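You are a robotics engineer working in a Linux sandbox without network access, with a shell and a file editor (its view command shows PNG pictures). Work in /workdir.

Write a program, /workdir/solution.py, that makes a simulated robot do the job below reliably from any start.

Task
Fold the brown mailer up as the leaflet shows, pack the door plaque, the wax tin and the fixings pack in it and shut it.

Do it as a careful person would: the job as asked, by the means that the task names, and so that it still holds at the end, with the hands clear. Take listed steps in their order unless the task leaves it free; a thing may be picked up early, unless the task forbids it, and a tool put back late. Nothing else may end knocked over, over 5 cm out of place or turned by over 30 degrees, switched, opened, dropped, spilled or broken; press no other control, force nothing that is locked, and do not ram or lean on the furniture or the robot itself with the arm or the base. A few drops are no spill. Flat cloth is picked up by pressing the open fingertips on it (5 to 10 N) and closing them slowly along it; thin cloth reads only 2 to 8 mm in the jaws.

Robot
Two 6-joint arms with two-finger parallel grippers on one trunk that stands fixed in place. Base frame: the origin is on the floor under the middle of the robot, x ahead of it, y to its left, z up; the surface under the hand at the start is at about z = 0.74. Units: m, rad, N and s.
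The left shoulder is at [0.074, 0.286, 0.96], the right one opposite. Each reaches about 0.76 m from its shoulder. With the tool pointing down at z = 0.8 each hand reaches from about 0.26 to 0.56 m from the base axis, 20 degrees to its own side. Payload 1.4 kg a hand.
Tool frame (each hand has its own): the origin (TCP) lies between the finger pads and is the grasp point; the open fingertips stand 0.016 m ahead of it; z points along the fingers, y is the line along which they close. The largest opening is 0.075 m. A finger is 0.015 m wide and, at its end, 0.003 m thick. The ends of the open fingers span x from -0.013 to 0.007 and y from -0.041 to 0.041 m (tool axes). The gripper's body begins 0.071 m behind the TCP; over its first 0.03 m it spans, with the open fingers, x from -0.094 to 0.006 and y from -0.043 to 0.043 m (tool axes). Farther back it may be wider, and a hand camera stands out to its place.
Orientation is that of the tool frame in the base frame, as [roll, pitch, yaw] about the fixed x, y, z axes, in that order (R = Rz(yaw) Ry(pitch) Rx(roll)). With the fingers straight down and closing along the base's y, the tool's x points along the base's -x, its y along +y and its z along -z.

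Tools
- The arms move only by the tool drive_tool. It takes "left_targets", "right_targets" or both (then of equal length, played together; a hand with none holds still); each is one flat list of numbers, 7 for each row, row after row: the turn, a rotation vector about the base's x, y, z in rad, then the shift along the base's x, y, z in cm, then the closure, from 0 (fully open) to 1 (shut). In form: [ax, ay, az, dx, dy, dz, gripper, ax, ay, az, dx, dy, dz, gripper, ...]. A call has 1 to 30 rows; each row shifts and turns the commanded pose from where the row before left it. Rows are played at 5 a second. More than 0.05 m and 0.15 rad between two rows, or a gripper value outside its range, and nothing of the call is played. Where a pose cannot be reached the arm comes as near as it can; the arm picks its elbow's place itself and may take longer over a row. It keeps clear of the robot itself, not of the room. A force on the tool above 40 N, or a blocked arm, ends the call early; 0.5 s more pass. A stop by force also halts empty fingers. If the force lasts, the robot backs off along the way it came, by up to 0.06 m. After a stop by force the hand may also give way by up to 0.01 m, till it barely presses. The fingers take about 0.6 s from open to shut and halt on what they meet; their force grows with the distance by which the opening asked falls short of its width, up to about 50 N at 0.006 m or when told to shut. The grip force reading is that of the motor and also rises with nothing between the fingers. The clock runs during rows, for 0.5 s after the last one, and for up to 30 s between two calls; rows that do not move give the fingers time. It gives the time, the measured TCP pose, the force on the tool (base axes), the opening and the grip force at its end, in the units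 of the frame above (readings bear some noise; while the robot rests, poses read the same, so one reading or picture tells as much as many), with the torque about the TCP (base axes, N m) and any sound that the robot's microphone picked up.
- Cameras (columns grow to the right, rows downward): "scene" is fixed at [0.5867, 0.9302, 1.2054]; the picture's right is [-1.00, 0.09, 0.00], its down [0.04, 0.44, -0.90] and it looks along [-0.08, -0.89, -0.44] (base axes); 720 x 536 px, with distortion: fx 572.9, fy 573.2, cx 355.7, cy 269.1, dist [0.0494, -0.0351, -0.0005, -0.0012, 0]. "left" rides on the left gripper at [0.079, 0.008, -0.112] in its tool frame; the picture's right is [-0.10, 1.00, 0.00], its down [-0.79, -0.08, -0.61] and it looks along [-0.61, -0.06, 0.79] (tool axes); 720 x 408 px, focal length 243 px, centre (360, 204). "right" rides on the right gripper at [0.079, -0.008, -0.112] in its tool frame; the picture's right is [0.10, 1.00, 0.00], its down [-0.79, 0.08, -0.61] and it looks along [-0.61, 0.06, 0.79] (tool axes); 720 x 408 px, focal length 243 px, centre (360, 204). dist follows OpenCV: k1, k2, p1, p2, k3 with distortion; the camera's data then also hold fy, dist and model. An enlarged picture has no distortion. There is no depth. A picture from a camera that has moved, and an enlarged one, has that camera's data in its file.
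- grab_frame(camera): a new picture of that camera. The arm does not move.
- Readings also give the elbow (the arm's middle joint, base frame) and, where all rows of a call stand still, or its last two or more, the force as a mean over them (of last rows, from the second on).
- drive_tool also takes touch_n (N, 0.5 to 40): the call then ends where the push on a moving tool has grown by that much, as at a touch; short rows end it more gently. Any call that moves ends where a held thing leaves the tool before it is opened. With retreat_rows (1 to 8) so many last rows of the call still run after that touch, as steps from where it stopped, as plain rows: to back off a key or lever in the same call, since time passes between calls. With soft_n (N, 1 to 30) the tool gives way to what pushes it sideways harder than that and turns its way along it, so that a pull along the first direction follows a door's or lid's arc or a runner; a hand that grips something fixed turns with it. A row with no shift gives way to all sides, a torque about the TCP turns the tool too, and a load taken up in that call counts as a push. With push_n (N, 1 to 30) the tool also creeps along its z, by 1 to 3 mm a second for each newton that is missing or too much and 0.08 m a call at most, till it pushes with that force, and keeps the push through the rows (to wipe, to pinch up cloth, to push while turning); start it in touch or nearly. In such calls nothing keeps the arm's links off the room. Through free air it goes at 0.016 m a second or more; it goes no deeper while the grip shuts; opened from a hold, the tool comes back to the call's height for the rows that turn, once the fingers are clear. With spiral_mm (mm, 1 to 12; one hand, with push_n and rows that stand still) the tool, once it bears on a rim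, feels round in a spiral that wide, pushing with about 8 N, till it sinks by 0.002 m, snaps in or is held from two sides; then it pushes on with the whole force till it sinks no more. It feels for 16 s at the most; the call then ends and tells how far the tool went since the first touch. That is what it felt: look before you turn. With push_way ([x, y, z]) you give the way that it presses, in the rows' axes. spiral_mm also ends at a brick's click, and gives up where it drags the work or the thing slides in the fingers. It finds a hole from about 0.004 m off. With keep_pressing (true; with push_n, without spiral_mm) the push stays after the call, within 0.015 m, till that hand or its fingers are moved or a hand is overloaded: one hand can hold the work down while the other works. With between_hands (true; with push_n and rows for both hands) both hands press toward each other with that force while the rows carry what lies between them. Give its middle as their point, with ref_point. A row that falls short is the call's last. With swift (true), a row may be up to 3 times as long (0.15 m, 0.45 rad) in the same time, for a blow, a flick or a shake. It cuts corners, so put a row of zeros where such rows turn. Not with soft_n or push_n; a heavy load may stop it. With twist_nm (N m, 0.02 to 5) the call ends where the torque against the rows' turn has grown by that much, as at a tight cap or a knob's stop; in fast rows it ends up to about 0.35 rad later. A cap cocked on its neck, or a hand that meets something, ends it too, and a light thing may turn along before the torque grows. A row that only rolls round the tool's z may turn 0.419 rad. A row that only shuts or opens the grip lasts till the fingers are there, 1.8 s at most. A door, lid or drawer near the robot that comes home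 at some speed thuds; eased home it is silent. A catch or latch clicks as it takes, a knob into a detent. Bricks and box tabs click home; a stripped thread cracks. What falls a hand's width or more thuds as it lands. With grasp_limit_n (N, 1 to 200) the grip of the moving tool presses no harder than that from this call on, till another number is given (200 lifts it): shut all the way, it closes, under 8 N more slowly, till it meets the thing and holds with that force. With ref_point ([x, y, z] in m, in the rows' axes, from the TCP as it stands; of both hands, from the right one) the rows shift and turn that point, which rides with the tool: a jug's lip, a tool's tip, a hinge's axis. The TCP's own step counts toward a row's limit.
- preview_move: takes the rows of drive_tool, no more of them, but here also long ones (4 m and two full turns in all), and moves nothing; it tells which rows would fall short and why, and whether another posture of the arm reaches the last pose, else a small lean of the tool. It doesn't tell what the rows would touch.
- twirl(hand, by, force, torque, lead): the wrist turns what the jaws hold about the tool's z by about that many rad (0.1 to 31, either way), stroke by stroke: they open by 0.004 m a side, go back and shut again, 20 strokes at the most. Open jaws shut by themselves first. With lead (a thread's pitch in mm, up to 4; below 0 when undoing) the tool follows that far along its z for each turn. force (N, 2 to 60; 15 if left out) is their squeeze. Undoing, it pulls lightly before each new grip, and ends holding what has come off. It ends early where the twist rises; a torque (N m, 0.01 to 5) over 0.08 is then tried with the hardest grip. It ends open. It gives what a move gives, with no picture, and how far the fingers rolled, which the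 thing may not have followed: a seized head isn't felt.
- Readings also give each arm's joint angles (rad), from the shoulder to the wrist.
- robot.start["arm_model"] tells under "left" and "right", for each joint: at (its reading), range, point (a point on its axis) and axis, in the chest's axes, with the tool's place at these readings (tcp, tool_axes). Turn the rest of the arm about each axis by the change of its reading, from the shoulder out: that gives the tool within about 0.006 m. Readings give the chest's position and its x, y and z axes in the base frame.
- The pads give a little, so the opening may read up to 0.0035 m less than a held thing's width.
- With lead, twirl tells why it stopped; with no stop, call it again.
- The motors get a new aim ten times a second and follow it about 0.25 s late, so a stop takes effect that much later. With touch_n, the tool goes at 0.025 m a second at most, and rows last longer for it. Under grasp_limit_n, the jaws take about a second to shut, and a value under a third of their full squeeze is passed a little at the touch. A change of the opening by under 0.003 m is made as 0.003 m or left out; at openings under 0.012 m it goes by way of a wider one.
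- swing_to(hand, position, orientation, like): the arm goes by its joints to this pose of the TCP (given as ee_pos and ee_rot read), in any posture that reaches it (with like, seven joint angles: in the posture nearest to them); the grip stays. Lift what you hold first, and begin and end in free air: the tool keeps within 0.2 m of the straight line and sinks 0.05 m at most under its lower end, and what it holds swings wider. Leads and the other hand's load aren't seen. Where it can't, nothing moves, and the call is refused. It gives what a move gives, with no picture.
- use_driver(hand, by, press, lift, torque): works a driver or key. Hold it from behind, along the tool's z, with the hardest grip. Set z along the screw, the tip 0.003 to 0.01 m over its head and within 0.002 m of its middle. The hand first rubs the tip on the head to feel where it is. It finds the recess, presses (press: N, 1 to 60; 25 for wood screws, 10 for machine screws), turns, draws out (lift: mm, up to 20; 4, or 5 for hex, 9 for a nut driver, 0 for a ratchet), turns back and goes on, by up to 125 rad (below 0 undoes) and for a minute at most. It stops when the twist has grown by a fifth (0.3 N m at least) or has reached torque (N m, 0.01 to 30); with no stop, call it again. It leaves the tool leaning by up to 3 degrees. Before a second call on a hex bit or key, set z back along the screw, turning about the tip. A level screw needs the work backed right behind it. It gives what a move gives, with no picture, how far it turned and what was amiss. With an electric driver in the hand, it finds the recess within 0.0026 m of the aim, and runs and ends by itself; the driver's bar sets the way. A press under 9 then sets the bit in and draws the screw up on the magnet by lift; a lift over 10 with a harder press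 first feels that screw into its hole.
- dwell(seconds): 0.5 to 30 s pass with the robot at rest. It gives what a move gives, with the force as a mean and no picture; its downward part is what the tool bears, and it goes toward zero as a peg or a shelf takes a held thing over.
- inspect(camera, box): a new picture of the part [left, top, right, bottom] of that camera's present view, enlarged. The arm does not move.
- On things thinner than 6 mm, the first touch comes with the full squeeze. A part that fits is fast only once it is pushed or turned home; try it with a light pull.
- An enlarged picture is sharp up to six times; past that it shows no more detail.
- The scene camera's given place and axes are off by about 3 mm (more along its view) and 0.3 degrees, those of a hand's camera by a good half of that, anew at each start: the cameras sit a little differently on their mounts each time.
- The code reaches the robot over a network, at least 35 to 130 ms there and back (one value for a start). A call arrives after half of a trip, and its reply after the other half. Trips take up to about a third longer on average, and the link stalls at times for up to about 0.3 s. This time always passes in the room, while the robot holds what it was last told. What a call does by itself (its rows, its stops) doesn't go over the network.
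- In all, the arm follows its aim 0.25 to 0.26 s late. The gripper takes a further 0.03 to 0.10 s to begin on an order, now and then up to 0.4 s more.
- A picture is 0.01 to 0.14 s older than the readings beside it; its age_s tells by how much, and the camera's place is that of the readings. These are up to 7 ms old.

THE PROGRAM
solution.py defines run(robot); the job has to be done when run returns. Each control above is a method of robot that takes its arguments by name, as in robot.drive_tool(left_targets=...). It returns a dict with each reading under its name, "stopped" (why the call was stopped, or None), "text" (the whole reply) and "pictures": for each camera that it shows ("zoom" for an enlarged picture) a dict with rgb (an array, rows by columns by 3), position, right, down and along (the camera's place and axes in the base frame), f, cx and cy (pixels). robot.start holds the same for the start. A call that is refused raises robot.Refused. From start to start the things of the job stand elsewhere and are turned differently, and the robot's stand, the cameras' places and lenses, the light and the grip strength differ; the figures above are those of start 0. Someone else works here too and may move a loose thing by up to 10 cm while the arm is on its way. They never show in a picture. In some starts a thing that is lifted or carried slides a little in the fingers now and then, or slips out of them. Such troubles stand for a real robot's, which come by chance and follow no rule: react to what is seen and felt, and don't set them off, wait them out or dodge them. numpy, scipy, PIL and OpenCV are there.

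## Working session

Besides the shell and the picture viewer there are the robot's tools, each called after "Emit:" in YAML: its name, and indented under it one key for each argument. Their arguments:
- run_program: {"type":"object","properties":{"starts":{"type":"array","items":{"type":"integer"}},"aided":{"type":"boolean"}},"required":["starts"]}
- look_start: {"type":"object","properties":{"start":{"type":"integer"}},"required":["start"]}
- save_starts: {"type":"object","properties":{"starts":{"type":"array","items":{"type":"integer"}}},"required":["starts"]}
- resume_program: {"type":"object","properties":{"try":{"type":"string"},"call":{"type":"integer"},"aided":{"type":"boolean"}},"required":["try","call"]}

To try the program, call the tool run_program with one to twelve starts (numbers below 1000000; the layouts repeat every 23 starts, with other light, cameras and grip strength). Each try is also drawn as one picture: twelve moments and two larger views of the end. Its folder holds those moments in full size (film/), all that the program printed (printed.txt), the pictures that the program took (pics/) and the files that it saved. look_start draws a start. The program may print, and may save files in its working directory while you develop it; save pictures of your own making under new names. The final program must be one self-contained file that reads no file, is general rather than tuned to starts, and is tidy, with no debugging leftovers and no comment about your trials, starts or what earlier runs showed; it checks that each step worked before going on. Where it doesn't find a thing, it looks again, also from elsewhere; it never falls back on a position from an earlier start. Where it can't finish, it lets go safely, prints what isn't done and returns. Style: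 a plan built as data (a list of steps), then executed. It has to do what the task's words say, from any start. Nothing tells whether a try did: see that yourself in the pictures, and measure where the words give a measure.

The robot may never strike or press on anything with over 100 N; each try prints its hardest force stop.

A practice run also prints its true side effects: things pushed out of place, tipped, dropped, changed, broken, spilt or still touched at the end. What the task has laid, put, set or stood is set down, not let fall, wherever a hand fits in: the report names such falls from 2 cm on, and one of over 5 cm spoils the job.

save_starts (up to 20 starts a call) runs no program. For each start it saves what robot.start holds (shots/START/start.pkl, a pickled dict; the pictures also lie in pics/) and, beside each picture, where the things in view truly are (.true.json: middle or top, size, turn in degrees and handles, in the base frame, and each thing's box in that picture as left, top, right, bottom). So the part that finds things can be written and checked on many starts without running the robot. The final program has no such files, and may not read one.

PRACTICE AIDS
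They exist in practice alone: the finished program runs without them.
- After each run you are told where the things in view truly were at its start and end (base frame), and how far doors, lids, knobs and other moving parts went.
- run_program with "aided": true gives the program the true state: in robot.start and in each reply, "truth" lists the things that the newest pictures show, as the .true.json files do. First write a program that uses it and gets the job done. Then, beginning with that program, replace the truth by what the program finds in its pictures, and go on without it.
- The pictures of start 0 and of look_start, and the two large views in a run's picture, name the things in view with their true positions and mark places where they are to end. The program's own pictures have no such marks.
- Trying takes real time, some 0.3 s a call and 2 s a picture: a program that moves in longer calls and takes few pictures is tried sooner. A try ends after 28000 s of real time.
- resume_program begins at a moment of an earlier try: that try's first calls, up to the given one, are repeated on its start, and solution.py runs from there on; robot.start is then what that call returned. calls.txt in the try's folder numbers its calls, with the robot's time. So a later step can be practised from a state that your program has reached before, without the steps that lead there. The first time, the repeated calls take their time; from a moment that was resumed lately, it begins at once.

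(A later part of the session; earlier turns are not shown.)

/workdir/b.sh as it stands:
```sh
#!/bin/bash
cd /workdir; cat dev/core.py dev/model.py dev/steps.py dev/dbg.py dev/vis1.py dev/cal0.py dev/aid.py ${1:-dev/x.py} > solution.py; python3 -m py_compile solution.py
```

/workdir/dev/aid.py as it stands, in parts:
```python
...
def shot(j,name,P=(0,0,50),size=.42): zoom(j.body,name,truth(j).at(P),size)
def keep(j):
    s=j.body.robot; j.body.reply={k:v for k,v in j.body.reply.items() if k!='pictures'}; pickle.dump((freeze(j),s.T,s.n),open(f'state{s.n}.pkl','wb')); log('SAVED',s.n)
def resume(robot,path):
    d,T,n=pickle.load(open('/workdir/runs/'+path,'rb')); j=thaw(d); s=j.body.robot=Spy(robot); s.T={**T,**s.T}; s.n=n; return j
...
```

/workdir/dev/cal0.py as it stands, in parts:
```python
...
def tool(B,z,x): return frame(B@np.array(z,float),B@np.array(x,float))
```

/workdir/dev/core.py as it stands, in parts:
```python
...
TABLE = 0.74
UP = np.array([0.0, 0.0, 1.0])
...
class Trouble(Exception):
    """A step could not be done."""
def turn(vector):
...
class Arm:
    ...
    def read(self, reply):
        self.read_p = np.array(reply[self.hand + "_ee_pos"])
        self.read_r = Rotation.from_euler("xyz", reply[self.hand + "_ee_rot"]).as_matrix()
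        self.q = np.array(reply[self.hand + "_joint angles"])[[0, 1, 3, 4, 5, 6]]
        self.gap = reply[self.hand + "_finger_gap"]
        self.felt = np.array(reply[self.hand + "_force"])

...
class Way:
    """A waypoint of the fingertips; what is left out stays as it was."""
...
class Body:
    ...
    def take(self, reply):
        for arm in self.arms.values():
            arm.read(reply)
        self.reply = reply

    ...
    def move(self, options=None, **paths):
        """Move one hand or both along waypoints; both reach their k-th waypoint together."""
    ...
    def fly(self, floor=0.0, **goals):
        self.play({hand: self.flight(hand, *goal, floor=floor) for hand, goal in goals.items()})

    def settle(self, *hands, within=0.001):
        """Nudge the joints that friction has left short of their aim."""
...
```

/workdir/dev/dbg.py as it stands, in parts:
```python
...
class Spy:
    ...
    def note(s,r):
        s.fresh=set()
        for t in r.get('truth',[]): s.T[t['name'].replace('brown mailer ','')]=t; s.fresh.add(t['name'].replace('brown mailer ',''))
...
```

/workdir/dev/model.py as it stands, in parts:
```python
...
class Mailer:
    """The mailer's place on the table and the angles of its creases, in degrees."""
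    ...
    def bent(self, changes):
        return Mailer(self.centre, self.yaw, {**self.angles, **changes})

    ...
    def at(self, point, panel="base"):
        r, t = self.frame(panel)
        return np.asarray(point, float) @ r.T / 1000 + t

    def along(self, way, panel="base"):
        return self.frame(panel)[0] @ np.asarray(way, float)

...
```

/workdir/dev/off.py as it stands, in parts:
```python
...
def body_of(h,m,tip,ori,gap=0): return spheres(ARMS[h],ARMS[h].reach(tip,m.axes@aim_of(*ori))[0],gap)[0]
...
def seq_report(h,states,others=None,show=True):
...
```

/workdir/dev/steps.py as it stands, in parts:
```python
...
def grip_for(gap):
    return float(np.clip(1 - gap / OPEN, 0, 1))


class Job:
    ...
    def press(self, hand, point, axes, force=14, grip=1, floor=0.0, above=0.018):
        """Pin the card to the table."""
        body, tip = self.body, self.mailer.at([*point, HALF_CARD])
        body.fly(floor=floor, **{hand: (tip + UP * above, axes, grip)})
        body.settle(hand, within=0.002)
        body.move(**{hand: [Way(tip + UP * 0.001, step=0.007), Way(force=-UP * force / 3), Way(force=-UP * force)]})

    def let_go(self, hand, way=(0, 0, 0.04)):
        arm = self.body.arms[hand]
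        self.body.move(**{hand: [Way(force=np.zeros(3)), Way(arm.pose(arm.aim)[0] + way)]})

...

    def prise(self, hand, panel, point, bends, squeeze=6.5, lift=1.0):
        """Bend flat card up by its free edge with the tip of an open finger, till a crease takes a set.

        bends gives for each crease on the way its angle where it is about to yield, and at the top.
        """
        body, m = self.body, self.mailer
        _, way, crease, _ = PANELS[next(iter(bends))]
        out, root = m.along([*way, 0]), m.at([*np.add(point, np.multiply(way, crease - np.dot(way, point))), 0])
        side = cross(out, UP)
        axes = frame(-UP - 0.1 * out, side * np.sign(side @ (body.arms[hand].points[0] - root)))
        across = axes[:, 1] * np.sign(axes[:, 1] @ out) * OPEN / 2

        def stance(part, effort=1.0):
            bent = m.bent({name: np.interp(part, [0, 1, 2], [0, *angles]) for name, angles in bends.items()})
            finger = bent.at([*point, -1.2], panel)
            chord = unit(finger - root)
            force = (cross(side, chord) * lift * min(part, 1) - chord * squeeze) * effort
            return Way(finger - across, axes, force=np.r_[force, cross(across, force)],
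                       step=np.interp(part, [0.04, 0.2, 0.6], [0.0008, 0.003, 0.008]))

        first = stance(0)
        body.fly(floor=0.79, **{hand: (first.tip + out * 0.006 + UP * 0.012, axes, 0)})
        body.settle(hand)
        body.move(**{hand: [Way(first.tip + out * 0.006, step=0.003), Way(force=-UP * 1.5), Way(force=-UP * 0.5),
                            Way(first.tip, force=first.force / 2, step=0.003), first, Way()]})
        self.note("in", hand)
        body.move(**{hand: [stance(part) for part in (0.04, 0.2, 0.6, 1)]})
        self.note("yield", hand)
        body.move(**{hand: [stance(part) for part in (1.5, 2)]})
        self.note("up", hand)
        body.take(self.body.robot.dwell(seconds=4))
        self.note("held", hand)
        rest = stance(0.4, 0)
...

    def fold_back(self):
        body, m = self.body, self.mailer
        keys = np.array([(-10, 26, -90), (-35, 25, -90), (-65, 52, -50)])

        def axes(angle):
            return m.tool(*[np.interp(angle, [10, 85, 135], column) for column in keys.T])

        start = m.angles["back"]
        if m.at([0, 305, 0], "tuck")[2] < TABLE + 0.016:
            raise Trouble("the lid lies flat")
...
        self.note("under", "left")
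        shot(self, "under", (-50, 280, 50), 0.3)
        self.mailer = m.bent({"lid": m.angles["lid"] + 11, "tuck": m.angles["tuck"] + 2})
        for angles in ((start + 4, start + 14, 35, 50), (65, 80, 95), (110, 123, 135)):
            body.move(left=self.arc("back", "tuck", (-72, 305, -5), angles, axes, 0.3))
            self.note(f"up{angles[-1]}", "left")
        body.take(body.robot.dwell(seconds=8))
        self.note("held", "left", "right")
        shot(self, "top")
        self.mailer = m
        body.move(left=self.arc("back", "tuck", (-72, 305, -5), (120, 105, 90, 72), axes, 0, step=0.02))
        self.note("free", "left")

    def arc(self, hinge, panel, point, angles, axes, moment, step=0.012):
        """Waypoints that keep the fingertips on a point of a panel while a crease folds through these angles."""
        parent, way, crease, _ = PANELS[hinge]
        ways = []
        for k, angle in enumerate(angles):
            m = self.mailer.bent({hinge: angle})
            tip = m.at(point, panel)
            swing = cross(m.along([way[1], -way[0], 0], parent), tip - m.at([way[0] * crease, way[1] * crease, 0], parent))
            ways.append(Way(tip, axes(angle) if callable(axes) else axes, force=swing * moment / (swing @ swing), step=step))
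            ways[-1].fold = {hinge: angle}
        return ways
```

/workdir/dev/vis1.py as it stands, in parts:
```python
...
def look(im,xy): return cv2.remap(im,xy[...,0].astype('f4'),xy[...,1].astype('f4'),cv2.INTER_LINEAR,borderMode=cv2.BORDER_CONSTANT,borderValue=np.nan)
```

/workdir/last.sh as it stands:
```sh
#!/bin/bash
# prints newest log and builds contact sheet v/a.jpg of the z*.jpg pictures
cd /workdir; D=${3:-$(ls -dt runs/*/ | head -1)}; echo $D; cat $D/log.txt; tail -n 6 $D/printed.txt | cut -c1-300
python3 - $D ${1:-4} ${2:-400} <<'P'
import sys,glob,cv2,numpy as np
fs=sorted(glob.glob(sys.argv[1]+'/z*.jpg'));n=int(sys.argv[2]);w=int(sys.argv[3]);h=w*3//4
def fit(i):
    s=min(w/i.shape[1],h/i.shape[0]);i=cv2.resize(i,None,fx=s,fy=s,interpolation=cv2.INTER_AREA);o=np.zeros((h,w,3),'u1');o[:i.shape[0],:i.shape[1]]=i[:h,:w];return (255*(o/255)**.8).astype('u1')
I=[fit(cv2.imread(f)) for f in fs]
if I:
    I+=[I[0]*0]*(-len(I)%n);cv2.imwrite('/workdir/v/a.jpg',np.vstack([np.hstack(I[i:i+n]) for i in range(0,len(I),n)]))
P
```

```bash
cd /workdir && python3 - <<'E'
s=open('dev/steps.py').read()
a=s.index('    def fold_back('); b=s.index('    def arc(')
new='''    def stand_back(self):
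        body, m = self.body, self.mailer

        def axes(angle):
            return m.tool(np.interp(angle, [10, 85], [-10, -35]), 26, -90)

        start = m.angles["back"]
        if m.at([0, 305, 0], "tuck")[2] < TABLE + 0.016:
            raise Trouble("the lid lies flat")
        body.fly(floor=0.86, left=(m.at([-107, 305, -12], "tuck"), axes(start), 1))
        body.move(left=[Way(m.at([-72, 305, -12], "tuck"))])
        self.mailer = m.bent({"lid": 30, "tuck": 2})
        body.move(left=[Way(m.bent({"lid": 22}).at([-72, 305, -5], "tuck"), force=UP)] +
                  self.arc("back", "tuck", (-72, 305, -5), (15, 30, 45, 60, 75, 90), axes, 0.3, step=0.016))
        self.note("up", "left")
        body.take(body.robot.dwell(seconds=3))
        self.mailer = m.bent({"lid": 14})
        ways = self.arc("back", "tuck", (-72, 305, -5), (85, 65, 42), axes, 0, step=0.02)
        body.move(left=ways + [Way(ways[-1].tip + m.along([-0.03, 0.02, 0]))])
        self.let_go("right")
        self.look()
        self.note("free", "left")

    def overfold(self, hand, wall, point, axes, top, clear=8):
        """Push a standing wall well past upright and hold it there, so that it springs back to nearly upright."""
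        body, start = self.body, self.mailer.angles[wall]
        angles = np.linspace(start + 8, top, 6)
        body.move(**{hand: self.arc(wall, wall, point, [start + 2], axes, 0) + self.arc(wall, wall, point, angles, axes, 0.3, step=0.008)})
        body.settle(hand, within=0.002)
        self.note("top", hand)
        body.take(body.robot.dwell(seconds=8))
        self.note("held", "left", "right")
        shot(self, "top")
        body.move(**{hand: self.arc(wall, wall, point, np.linspace(top - 10, 0.6 * top - clear, 4), axes, 0)})

    def fold_back(self):
        body, m = self.body, self.mailer

        def axes(angle):
            return m.tool(-70, np.interp(angle, [60, 135], [32, 65]), -80)

        self.press("right", (40, -48), m.tool(92, 33, -90), force=18)
        start, point = m.angles["back"], (0, 130, -4)
        first = m.bent({"back": start - 8}).at(point, "back")
        body.fly(left=(first + m.along([-0.03, 0.11, 0.05]), axes(start), 1))
        body.move(left=[Way(first + m.along([-0.01, 0.04, 0.01]), step=0.02), Way(first)])
        self.note("behind", "left")
        self.overfold("left", "back", point, axes, 133)
        self.let_go("left", m.along([-0.01, 0.05, 0.04]))
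        self.let_go("right", m.along([0, -0.03, 0.04]))
        self.look()
        self.note("free", "left")

'''
s=s[:a]+new+s[b:]
open('dev/steps.py','w').write(s)
E
cat > dev/x.py <<'E'
def run(robot):
    j=resume(robot,'036_start8/state96.pkl'); b=j.body; b.worst=0
    j.stand_back(); keep(j); j.fold_back(); shot(j,'end'); keep(j)
E
./b.sh
```

```text
(no output)
```

Emit:
resume_program:
  try: "036_start8"
  call: 96
  aided: true

```text
start 8: the program ran to its end; ended at 236 s after 21 calls; force stops 0; side effects: none; picture: runs/037_start8/film.png
truly, at the start (base frame, m): brown mailer middle [0.376, 0.112, 0.741], turned -59.0 degrees; door plaque middle [0.474, -0.234, 0.765], turned 93.0 degrees; brown mailer inside top [0.38, 0.114, 0.743], turned -59.0 degrees; wax tin middle [0.394, -0.234, 0.765], turned 90.0 degrees; fixings pack middle [0.314, -0.234, 0.765], turned 85.0 degrees; order board middle [0.394, -0.234, 0.748], turned 90.0 degrees; brown mailer front wall middle [0.288, 0.059, 0.741], turned to 0.0 degrees (shut 90.0, open 0.0); brown mailer right front ear middle [0.359, -0.056, 0.741], turned to -0.0 degrees (shut 90.0, open 0.0); brown mailer left front ear middle [0.22, 0.175, 0.741], turned to -0.0 degrees (shut 90.0, open 0.0); brown mailer right outer wall middle [0.451, -0.012, 0.741], turned to 0.0 degrees (shut 90.0, open 0.0); brown mailer back wall middle [0.465, 0.165, 0.741], turned to -0.0 degrees (shut 90.0, open 0.0); brown mailer left outer wall middle [0.301, 0.236, 0.741], turned to 0.0 degrees (shut 90.0, open 0.0); brown mailer right wall top middle [0.472, -0.046, 0.741], turned to 0.0 degrees (shut 90.0, open 0.0); brown mailer left wall top middle [0.281, 0.27, 0.741], turned to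 0.0 degrees (shut 90.0, open 0.0); brown mailer right back ear middle [0.533, 0.049, 0.741], turned to 0.0 degrees (shut 90.0, open 0.0); brown mailer right inner wall middle [0.492, -0.08, 0.741], turned to 0.0 degrees (shut 90.0, open 0.0)
truly, at the end (base frame, m): brown mailer middle [0.388, 0.196, 0.741], turned -19.0 degrees; door plaque middle [0.474, -0.234, 0.765], turned 93.0 degrees; brown mailer inside top [0.389, 0.2, 0.743], turned -19.0 degrees; fixings pack middle [0.314, -0.234, 0.765], turned 85.0 degrees; brown mailer front wall middle [0.355, 0.099, 0.742], turned to 0.0 degrees (shut 90.0, open 0.0); brown mailer lid middle [0.415, 0.277, 0.877], turned to 14.3 degrees (shut 90.0, open 0.0); brown mailer back wall middle [0.412, 0.268, 0.777], turned to 75.3 degrees (shut 90.0, open 0.0); brown mailer right front ear middle [0.484, 0.057, 0.742], turned to 0.0 degrees (shut 90.0, open 0.0); brown mailer left lid wing middle [0.297, 0.317, 0.878], turned to 0.0 degrees (shut 90.0, open 0.0); brown mailer tuck flap middle [0.415, 0.278, 0.975], turned to -0.7 degrees (shut 90.0, open 0.0); brown mailer right outer wall middle [0.525, 0.15, 0.742], turned to 0.0 degrees (shut 90.0, open 0.0); brown mailer right lid wing middle [0.533, 0.238, 0.878], turned to 0.0 degrees (shut 90.0, open 0.0); brown mailer left back ear middle [0.284, 0.311, 0.775], turned to -1.2 degrees (shut 90.0, open 0.0); brown mailer right wall top middle [0.563, 0.138, 0.742], turned to 0.0 degrees (shut 90.0, open 0.0); brown mailer left front ear middle [0.228, 0.143, 0.742], turned to 0.0 degrees (shut 90.0, open 0.0); brown mailer right back ear middle [0.54, 0.226, 0.775], turned to -1.2 degrees (shut 90.0, open 0.0)
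truly, parts that move: brown mailer front wall turns from 90 (shut) to 0 (open) degrees: 0 at the start, 0 to 0 on the way, 0 at the end; brown mailer right front ear turns from 90 (shut) to 0 (open) degrees: -0 at the start, -0 to -0 on the way, 0 at the end; brown mailer left front ear turns from 90 (shut) to 0 (open) degrees: -0 at the start, -0 to -0 on the way, 0 at the end; brown mailer right outer wall turns from 90 (shut) to 0 (open) degrees: 0 at the start, 0 to 0 on the way, 0 at the end; brown mailer back wall turns from 90 (shut) to 0 (open) degrees: -0 at the start, -0 to 134.9 on the way, 75.3 at the end; brown mailer left outer wall turns from 90 (shut) to 0 (open) degrees: 0 at the start, 0 to 0 on the way, 0 at the end; brown mailer right wall top turns from 90 (shut) to 0 (open) degrees: 0 at the start, 0 to 0 on the way, 0 at the end; brown mailer left wall top turns from 90 (shut) to 0 (open) degrees: 0 at the start, 0 to 0 on the way, 0 at the end
```

```bash
cd /workdir && ./last.sh 2 500
```

```text
runs/037_start8/
#99 t194 up L[-75,-18,219] e[-3,-2,1] F[1,3,0] | back=89 lid=33 tuck=2 | 388,196,-19.0  
#102 t204 free L[-106,234,182] e[1,0,-1] F[-1,-3,-1] | back=42 lid=15 tuck=1 | 388,196,-19.0  
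SAVED 102
#107 t213 behind L[-2,121,28] e[-2,-1,-4] F[1,3,-1] | back=46 lid=15 tuck=1 | 388,196,-19.0  MISS 21
#111 t220 top L[-2,24,50] e[-2,-2,0] F[-1,0,2] | back=133 lid=9 RBE=-1 LBE=-1 | 388,196,-18.5  
#112 t229 held L[-1,25,50] e[-1,-1,1] F[0,0,1] R[31,-53,-10] e[-8,-4,-12] F[-1,-7,22] | back=133 lid=10 RBE=-1 LBE=-1 | 388,196,-18.5  
#116 t236 free L[-11,137,100] e[-1,-3,1] F[-2,-2,0] | back=75 lid=14 LBE=-1 | 388,196,-19.0  
SAVED 117
```

View /workdir/v/a.jpg

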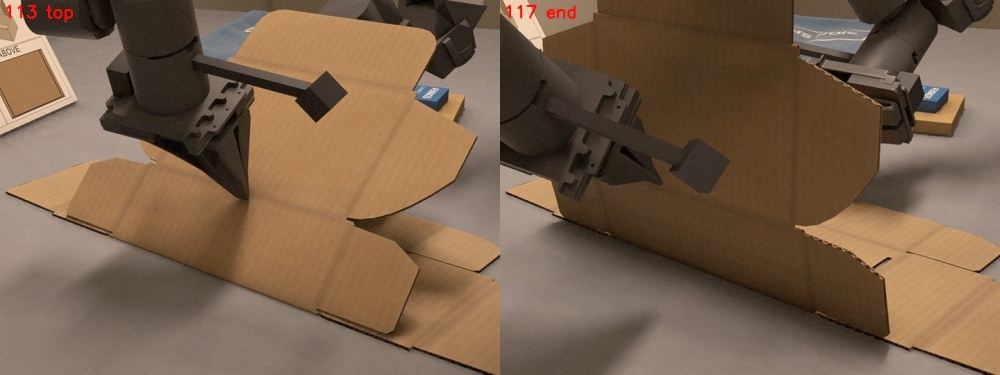

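```bash
cd /workdir
cat > o1.py <<'E'
exec(open('dev/off.py').read())
m=Mailer((.39,.20),-18).bent({'back':76,'lid':15})
hp=[-45,10,1.5]
for hold in((25,88,25),(0,80,0),(15,75,15),(0,90,0)):
  print(hold); seq_report('left',[(k,k.at(hp),k.tool(*hold),0,('base',)) for k in[m.bent({'front':138,'back':b}) for b in(76,86)]])
H=body_of('left',m,m.at(hp),(15,80,15))
A=(12,40,65,90,115,138)
for u in(50,):
 for K in ([(91,29,93),(91,50,93)],[(91,29,-90),(91,50,-90)],[(100,29,90),(100,45,90)]):
  print(u,K); seq_report('right',[(k,k.at([u,-122,-4],'front'),k.tool(*[np.interp(a,[60,138],c) for c in zip(*K)]),0,('front',)) for a in A for k in[m.bent({'front':a})]],H)
for d in(50,60):
  print('fork'); seq_report('left',[(k,k.at([-30,315,0],'tuck'),k.tool(0,d,0),14,('tuck',)) for a in(76,62) for k in[m.bent({'back':a})]])
E
python3 o1.py | cut -c1-150
```

```text
(25, 88, 25)
    0 [ 0.3  0.6  2.1  0.5  1.6 -0. ] {'front': 6, 'base': 12}
    1 [ 0.3  0.6  2.1  0.5  1.6 -0. ] {'tuck': -18, 'lid': 4, 'front': 6, 'base': 12}
(0, 80, 0)
    0 [ 0.3  0.5  2.2  0.3  1.6 -0.1] {'front': 7, 'base': 11}
    1 [ 0.3  0.5  2.2  0.3  1.6 -0.1] {'tuck': -21, 'lid': -1, 'front': 7, 'base': 11}
(15, 75, 15)
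    0 [ 0.3  0.4  2.3  0.1  1.6 -0. ] {'front': 3, 'base': 11, 'table': 19}
    1 [ 0.3  0.4  2.3  0.1  1.6 -0. ] {'tuck': -8, 'front': 3, 'base': 11, 'lid': 14}
(0, 90, 0)
    0 [ 0.3  0.6  2.   0.5  1.6 -0. ] {'front': 7, 'base': 12}
    1 [ 0.3  0.6  2.   0.5  1.6 -0. ] {'tuck': -21, 'lid': 1, 'front': 7, 'base': 12}
50 [(91, 29, 93), (91, 50, 93)]
    0 [ 0.5  0.9  2.  -0.8  0.9  1.2] {'front': 7, 'table': 10}
    1 [ 0.6  0.9  2.  -0.7  1.   1.2] {'front': 9}
    2 [ 0.6  0.8  2.  -0.6  1.   1.2] {'front': 13}
    3 [ 0.6  0.8  1.8 -0.3  1.1  1.2] {'front': 14}
    4 [ 0.7  0.9  1.6 -0.   1.2  1.2] {'front': 14}
    5 [0.7 1.  1.4 0.2 1.2 1.2] {'arm': 9, 'front': 15}
50 [(91, 29, -90), (91, 50, -90)]
    0 [ 0.7  0.9  2.3 -1.   1.1 -1.9] {'front': 7, 'table': 9, 'joint5': 15}
    1 [ 0.7  0.8  2.3 -0.9  1.1 -1.8] {'front': 9, 'joint5': 16}
    2 [ 0.8  0.7  2.2 -0.8  1.1 -1.8] {'front': 13, 'joint5': 16}
    3 [ 0.8  0.7  2.  -0.5  1.2 -1.9] {'front': 14, 'joint5': 15}
    4 [ 0.9  0.8  1.8 -0.2  1.3 -1.9] {'joint5': 14, 'front': 14, 'arm': 15}
    5 [ 0.9  0.8  1.6  0.   1.3 -1.9] {'arm': -3, 'joint5': 14, 'front': 15}
50 [(100, 29, 90), (100, 45, 90)]
    0 [ 0.5  1.   1.9 -0.6  0.8  1. ] {'front': 4, 'table': 14, 'right front ear': 18}
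    1 [ 0.5  0.9  1.9 -0.5  0.8  1. ] {'front': 5, 'right front ear': 20}
    2 [ 0.6  0.9  1.8 -0.4  0.8  1. ] {'front': 12}
    3 [ 0.6  0.9  1.7 -0.2  0.9  1. ] {'front': 14}
    4 [ 0.7  0.9  1.5 -0.   1.   1. ] {'front': 14}
    5 [0.7 1.  1.3 0.2 1.1 1. ] {'front': 15, 'arm': 15}
fork
    0 [-0.1 -0.3  2.1  0.7  1.3 -0.3] {'tuck': 9}
    1 [-0.3 -0.2  2.   0.6  1.2 -0.5] {'tuck': 5}
fork
    0 [-0.  -0.1  1.9  0.9  1.4 -0.3] {'tuck': 10}
    1 [-0.2 -0.   1.8  0.9  1.3 -0.5] {'tuck': 8}
```

```bash
cd /workdir && python3 - <<'E'
s=open('dev/steps.py').read()
b=s.index('    def arc(')
new='''    def stand_front(self):
        """Tip the box back by its tuck, put a finger under the front wall and fold that up."""
        body, m = self.body, self.mailer

        def fork(tilt, height=312):
            tipped = m.bent({"back": m.angles["back"] - tilt})
            return tipped.at([-20, height, 0], "tuck"), turn(m.along([-np.radians(tilt), 0, 0])) @ m.tool(0, 55, 0)

        def axes(angle):
            return m.tool(95, np.interp(angle, [60, 138], [29, 48]), 90)

        body.fly(floor=1.03, left=(*fork(0, 362), 0))
        body.move(left=[Way(*fork(0)), Way(grip=grip_for(0.013)), Way(*fork(5), step=0.006), Way(*fork(13), step=0.008)])
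        self.note("tipped", "left")
        point = (50, -122, -4)
        under = m.at([50, -122, 13])
        body.fly(floor=0.81, right=(under + m.along([0, -0.035, 0.008]), axes(0), 1))
        body.move(right=[Way(under)])
        shot(self, "under")
        body.move(left=[Way(*fork(3), step=0.008), Way(grip=0), Way(*fork(3, 375))])
        self.note("rests", "right")
        self.press("left", (-45, 8), m.tool(20, 82, 20), force=24, floor=1.03, above=0.03)
        self.note("hold", "left", "right")
        self.mailer = m.bent({"front": 14})
        self.overfold("right", "front", point, axes, 136)
        self.let_go("right", m.along([0, -0.05, 0.03]))
        self.let_go("left", m.along([-0.02, -0.01, 0.1]))
        self.look()
        self.note("free", "right")

'''
s=s[:b]+new+s[b:]
s=s.replace("angles = np.linspace(start + 8, top, 6)","angles = np.linspace(start + 8, top, int((top - start) / 15) + 1)")
open('dev/steps.py','w').write(s)
E
cat > dev/x.py <<'E'
def run(robot):
    j=resume(robot,'037_start8/state117.pkl'); b=j.body; b.worst=0
    j.stand_front(); shot(j,'end'); keep(j)
E
./b.sh
```

```text
(no output)
```

Emit:
resume_program:
  try: "037_start8"
  call: 117
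  aided: true

```text
start 8: the program ran to its end; ended at 287 s after 20 calls; force stops 0; side effects: none; picture: runs/038_start8/film.png
truly, at the start (base frame, m): brown mailer middle [0.376, 0.112, 0.741], turned -59.0 degrees; door plaque middle [0.474, -0.234, 0.765], turned 93.0 degrees; brown mailer inside top [0.38, 0.114, 0.743], turned -59.0 degrees; wax tin middle [0.394, -0.234, 0.765], turned 90.0 degrees; fixings pack middle [0.314, -0.234, 0.765], turned 85.0 degrees; order board middle [0.394, -0.234, 0.748], turned 90.0 degrees; brown mailer front wall middle [0.288, 0.059, 0.741], turned to 0.0 degrees (shut 90.0, open 0.0); brown mailer right front ear middle [0.359, -0.056, 0.741], turned to -0.0 degrees (shut 90.0, open 0.0); brown mailer left front ear middle [0.22, 0.175, 0.741], turned to -0.0 degrees (shut 90.0, open 0.0); brown mailer right outer wall middle [0.451, -0.012, 0.741], turned to 0.0 degrees (shut 90.0, open 0.0); brown mailer back wall middle [0.465, 0.165, 0.741], turned to -0.0 degrees (shut 90.0, open 0.0); brown mailer left outer wall middle [0.301, 0.236, 0.741], turned to 0.0 degrees (shut 90.0, open 0.0); brown mailer right wall top middle [0.472, -0.046, 0.741], turned to 0.0 degrees (shut 90.0, open 0.0); brown mailer left wall top middle [0.281, 0.27, 0.741], turned to 0.0 degrees (shut 90.0, open 0.0); brown mailer right back ear middle [0.533, 0.049, 0.741], turned to 0.0 degrees (shut 90.0, open 0.0); brown mailer right inner wall middle [0.492, -0.08, 0.741], turned to 0.0 degrees (shut 90.0, open 0.0)
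truly, at the end (base frame, m): brown mailer middle [0.388, 0.196, 0.741], turned -19.0 degrees; door plaque middle [0.474, -0.234, 0.765], turned 93.0 degrees; brown mailer inside top [0.389, 0.2, 0.743], turned -19.0 degrees; wax tin middle [0.394, -0.234, 0.765], turned 90.0 degrees; fixings pack middle [0.314, -0.234, 0.765], turned 85.0 degrees; brown mailer front wall middle [0.355, 0.099, 0.742], turned to 0.0 degrees (shut 90.0, open 0.0); brown mailer left lid wing middle [0.302, 0.331, 0.875], turned to 0.0 degrees (shut 90.0, open 0.0); brown mailer lid middle [0.42, 0.291, 0.874], turned to 14.3 degrees (shut 90.0, open 0.0); brown mailer left back ear middle [0.285, 0.315, 0.774], turned to -1.2 degrees (shut 90.0, open 0.0); brown mailer back wall middle [0.413, 0.272, 0.776], turned to 69.3 degrees (shut 90.0, open 0.0); brown mailer right front ear middle [0.484, 0.057, 0.742], turned to 0.0 degrees (shut 90.0, open 0.0); brown mailer left outer wall middle [0.25, 0.243, 0.742], turned to 0.0 degrees (shut 90.0, open 0.0); brown mailer left wall top middle [0.213, 0.255, 0.742], turned to 0.0 degrees (shut 90.0, open 0.0); brown mailer left front ear middle [0.228, 0.143, 0.742], turned to 0.0 degrees (shut 90.0, open 0.0); brown mailer tuck flap middle [0.423, 0.302, 0.971], turned to -0.7 degrees (shut 90.0, open 0.0); brown mailer left inner wall middle [0.175, 0.268, 0.742], turned to -0.0 degrees (shut 90.0, open 0.0)
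truly, parts that move: brown mailer front wall turns from 90 (shut) to 0 (open) degrees: 0 at the start, 0 to 0 on the way, 0 at the end; brown mailer right front ear turns from 90 (shut) to 0 (open) degrees: -0 at the start, -0 to -0 on the way, 0 at the end; brown mailer left front ear turns from 90 (shut) to 0 (open) degrees: -0 at the start, -0 to -0 on the way, 0 at the end; brown mailer right outer wall turns from 90 (shut) to 0 (open) degrees: 0 at the start, 0 to 0 on the way, 0 at the end; brown mailer back wall turns from 90 (shut) to 0 (open) degrees: -0 at the start, -0 to 134.9 on the way, 69.3 at the end; brown mailer left outer wall turns from 90 (shut) to 0 (open) degrees: 0 at the start, 0 to 0 on the way, 0 at the end; brown mailer right wall top turns from 90 (shut) to 0 (open) degrees: 0 at the start, 0 to 0 on the way, 0 at the end; brown mailer left wall top turns from 90 (shut) to 0 (open) degrees: 0 at the start, 0 to 0 on the way, 0 at the end
```

```bash
cd /workdir && ./last.sh 3 420
```

```text
runs/038_start8/
#119 t245 tipped L[-21,140,228] e[-1,-1,-5] F[-1,-1,-2] gap13.1 | back=63 lid=14 RBE=-1 | 388,196,-19.0  
#123 t257 rests R[49,-123,14] e[-1,-1,1] F[-2,-1,0] | back=69 lid=14 RBE=-1 | 388,196,-19.0  
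#127 t264 hold L[-49,8,-1] e[-4,-1,-4] F[0,0,29] R[49,-123,15] e[0,0,2] F[0,-1,2] | back=69 lid=14 LBE=-1 | 388,196,-18.5  
#131 t271 top R[48,-31,39] e[-2,-1,-3] F[0,2,-1] | back=69 lid=14 RBE=-1 LBE=-1 | 388,196,-18.5  
#132 t280 held L[-49,8,-1] e[-4,0,-4] F[-1,0,28] R[48,-31,40] e[-2,-1,-1] F[1,2,-1] | back=69 lid=14 RBE=-1 LBE=-1 | 388,196,-18.5  
#136 t286 free R[50,-136,83] e[0,0,0] F[1,1,-1] | back=69 lid=14 LBE=-1 | 388,196,-19.0  
SAVED 137
```

View /workdir/v/a.jpg

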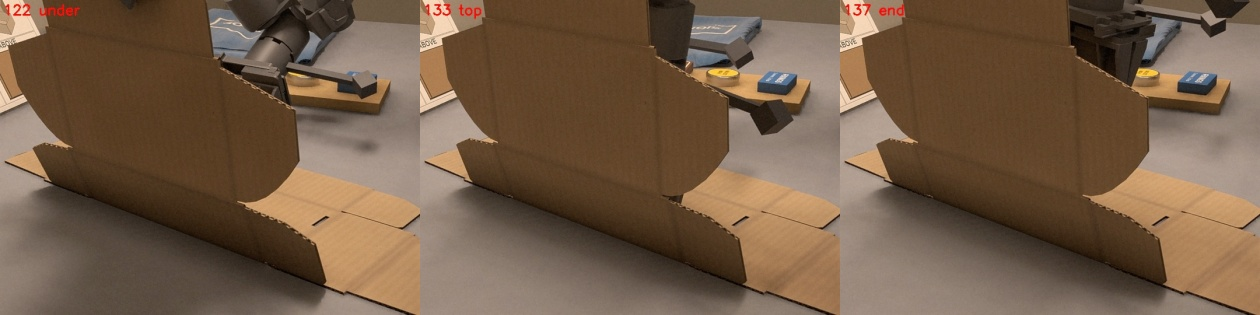

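```bash
cd /workdir
python3 - <<'E'
s=open('dev/steps.py').read()
a=s.index('    def stand_front('); b=s.index('    def arc(')
new='''    def stand_front(self):
        body, m = self.body, self.mailer

        def axes(angle):
            return m.tool(95, np.interp(angle, [60, 138], [29, 48]), 90)

        self.press("left", (-35, 8), m.tool(20, 82, 20), force=26, floor=1.0, above=0.03)
        self.note("hold", "left")
        self.prise("right", "front", (-28, -139.5), {"front": (15, 42)}, squeeze=14, lift=4.1, tilt=0.25)
        self.look()
        m, point = self.mailer, (55, -122, -4)
        if m.angles["front"] < 10:
            raise Trouble("the front wall lies flat")
        under = m.at([55, -122, -7], "front")
        body.fly(floor=0.80, right=(under + m.along([0, -0.03, 0.006]), axes(0), 1))
        body.move(right=[Way(under)])
        self.note("under", "right")
        self.overfold("right", "front", point, axes, 136)
        self.let_go("right", m.along([0, -0.05, 0.03]))
        self.let_go("left", m.along([-0.02, -0.01, 0.1]))
        self.look()
        self.note("free", "right")

'''
s=s[:a]+new+s[b:]
s=s.replace("squeeze=6.5, lift=1.0):","squeeze=6.5, lift=1.0, tilt=0.1):").replace("-UP - 0.1 * out","-UP - tilt * out")
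s=s.replace("Way(first.tip, force=first.force / 2, step=0.003), first, Way()]","Way(first.tip, force=first.force * 3 / squeeze, step=0.003)] +\n                  [stance(0, effort) for effort in np.linspace(3 / squeeze, 1, int(squeeze / 2))] + [Way()]")
s=s.replace("step=np.interp(part, [0.04, 0.2, 0.6], [0.0008, 0.003, 0.008]))","step=np.interp(part, [0.04, 0.2, 0.6], [0.003, 0.011, 0.03]) * np.linalg.norm(finger - root))")
open('dev/steps.py','w').write(s)
E
./b.sh
```

```text
(no output)
```

Emit:
resume_program:
  try: "037_start8"
  call: 117
  aided: true

```text
start 8: the program crashed; ended at 247 s after 5 calls; force stops 1, the hardest at 48 N; side effects: mailer back is still touched; mailer flap is still touched; picture: runs/039_start8/film.png
truly, at the start (base frame, m): brown mailer middle [0.376, 0.112, 0.741], turned -59.0 degrees; door plaque middle [0.474, -0.234, 0.765], turned 93.0 degrees; brown mailer inside top [0.38, 0.114, 0.743], turned -59.0 degrees; wax tin middle [0.394, -0.234, 0.765], turned 90.0 degrees; fixings pack middle [0.314, -0.234, 0.765], turned 85.0 degrees; order board middle [0.394, -0.234, 0.748], turned 90.0 degrees; brown mailer front wall middle [0.288, 0.059, 0.741], turned to 0.0 degrees (shut 90.0, open 0.0); brown mailer right front ear middle [0.359, -0.056, 0.741], turned to -0.0 degrees (shut 90.0, open 0.0); brown mailer left front ear middle [0.22, 0.175, 0.741], turned to -0.0 degrees (shut 90.0, open 0.0); brown mailer right outer wall middle [0.451, -0.012, 0.741], turned to 0.0 degrees (shut 90.0, open 0.0); brown mailer back wall middle [0.465, 0.165, 0.741], turned to -0.0 degrees (shut 90.0, open 0.0); brown mailer left outer wall middle [0.301, 0.236, 0.741], turned to 0.0 degrees (shut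 90.0, open 0.0); brown mailer right wall top middle [0.472, -0.046, 0.741], turned to 0.0 degrees (shut 90.0, open 0.0); brown mailer left wall top middle [0.281, 0.27, 0.741], turned to 0.0 degrees (shut 90.0, open 0.0); brown mailer right back ear middle [0.533, 0.049, 0.741], turned to 0.0 degrees (shut 90.0, open 0.0); brown mailer right inner wall middle [0.492, -0.08, 0.741], turned to 0.0 degrees (shut 90.0, open 0.0)
truly, at the end (base frame, m): brown mailer middle [0.384, 0.195, 0.741], turned -17.0 degrees; brown mailer inside top [0.385, 0.198, 0.743], turned -17.0 degrees; fixings pack middle [0.314, -0.234, 0.765], turned 85.0 degrees; brown mailer front wall middle [0.354, 0.096, 0.742], turned to 0.1 degrees (shut 90.0, open 0.0); brown mailer back wall middle [0.394, 0.228, 0.761], turned to 148.7 degrees (shut 90.0, open 0.0); brown mailer lid middle [0.37, 0.146, 0.815], turned to -1.5 degrees (shut 90.0, open 0.0); brown mailer tuck flap middle [0.346, 0.068, 0.868], turned to -1.0 degrees (shut 90.0, open 0.0); brown mailer left back ear middle [0.272, 0.275, 0.773], turned to -31.7 degrees (shut 90.0, open 0.0); brown mailer right lid wing middle [0.489, 0.11, 0.815], turned to -0.0 degrees (shut 90.0, open 0.0); brown mailer left lid wing middle [0.25, 0.182, 0.815], turned to -0.1 degrees (shut 90.0, open 0.0); brown mailer right front ear middle [0.484, 0.058, 0.742], turned to 0.0 degrees (shut 90.0, open 0.0); brown mailer left outer wall middle [0.245, 0.237, 0.742], turned to 0.0 degrees (shut 90.0, open 0.0); brown mailer right outer wall middle [0.523, 0.153, 0.742], turned to 0.0 degrees (shut 90.0, open 0.0); brown mailer left wall top middle [0.207, 0.248, 0.742], turned to -0.0 degrees (shut 90.0, open 0.0); brown mailer left front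 ear middle [0.225, 0.136, 0.742], turned to 0.0 degrees (shut 90.0, open 0.0); brown mailer right back ear middle [0.522, 0.2, 0.773], turned to -31.7 degrees (shut 90.0, open 0.0)
truly, parts that move: brown mailer front wall turns from 90 (shut) to 0 (open) degrees: 0 at the start, 0 to 0.1 on the way, 0.1 at the end; brown mailer right front ear turns from 90 (shut) to 0 (open) degrees: -0 at the start, -0 to -0 on the way, 0 at the end; brown mailer left front ear turns from 90 (shut) to 0 (open) degrees: -0 at the start, -0 to -0 on the way, 0 at the end; brown mailer right outer wall turns from 90 (shut) to 0 (open) degrees: 0 at the start, 0 to 0 on the way, 0 at the end; brown mailer back wall turns from 90 (shut) to 0 (open) degrees: -0 at the start, -0 to 148.7 on the way, 148.7 at the end; brown mailer left outer wall turns from 90 (shut) to 0 (open) degrees: 0 at the start, 0 to 0 on the way, 0 at the end; brown mailer right wall top turns from 90 (shut) to 0 (open) degrees: 0 at the start, 0 to 0 on the way, 0 at the end; brown mailer left wall top turns from 90 (shut) to 0 (open) degrees: 0 at the start, 0 to 0 on the way, -0 at the end
Traceback (most recent call last):
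  File "solution.py", line 723, in run
    j.stand_front(); shot(j,'end'); keep(j)
    ~~~~~~~~~~~~~^^
  File "solution.py", line 544, in stand_front
    self.press("left", (-35, 8), m.tool(20, 82, 20), force=26, floor=1.0, above=0.03)
    ~~~~~~~~~~^^^^^^^^^^^^^^^^^^^^^^^^^^^^^^^^^^^^^^^^^^^^^^^^^^^^^^^^^^^^^^^^^^^^^^^
  File "solution.py", line 384, in press
    body.move(**{hand: [Way(tip + UP * 0.001, step=0.007), Way(force=-UP * force / 3), Way(force=-UP * force)]})
    ~~~~~~~~~^^^^^^^^^^^^^^^^^^^^^^^^^^^^^^^^^^^^^^^^^^^^^^^^^^^^^^^^^^^^^^^^^^^^^^^^^^^^^^^^^^^^^^^^^^^^^^^^^^^
  File "solution.py", line 244, in move
    self.play({hand: sum(self.trace(hand, ways, counts), []) for hand, ways in paths.items()}, **(options or {}))
    ~~~~~~~~~^^^^^^^^^^^^^^^^^^^^^^^^^^^^^^^^^^^^^^^^^^^^^^^^^^^^^^^^^^^^^^^^^^^^^^^^^^^^^^^^^^^^^^^^^^^^^^^^^^^^
  File "solution.py", line 209, in play
    raise Trouble("the move was stopped: " + self.reply["stopped"])
<run_path>.Trouble: the move was stopped: stopped in row 7 (left hand): the force on the tool passed its limit at 48 N (the readings are from after the stop); the commanded pose is now the measured one
```

```bash
cd /workdir && ./last.sh 3 420
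```

```text
runs/039_start8/
   !#122 stops so far: 1, the hardest at 48 N stopped in row 7 (left hand): the force on the tool passed its limit at 48 N (the readings are from after the stop); the commanded pose is now the measured one ['stops so far'] stopped in row 7 (left hand): the force on the tool passed its limit at 48 N (the readings are from after the stop); the commanded pose is now the measured one
  File "solution.py", line 244, in move
    self.play({hand: sum(self.trace(hand, ways, counts), []) for hand, ways in paths.items()}, **(options or {}))
    ~~~~~~~~~^^^^^^^^^^^^^^^^^^^^^^^^^^^^^^^^^^^^^^^^^^^^^^^^^^^^^^^^^^^^^^^^^^^^^^^^^^^^^^^^^^^^^^^^^^^^^^^^^^^^
  File "solution.py", line 209, in play
    raise Trouble("the move was stopped: " + self.reply["stopped"])
<run_path>.Trouble: the move was stopped: stopped in row 7 (left hand): the force on the tool passed its limit at 48 N (the readings are from after the stop); the commanded pose is now the measured one
```

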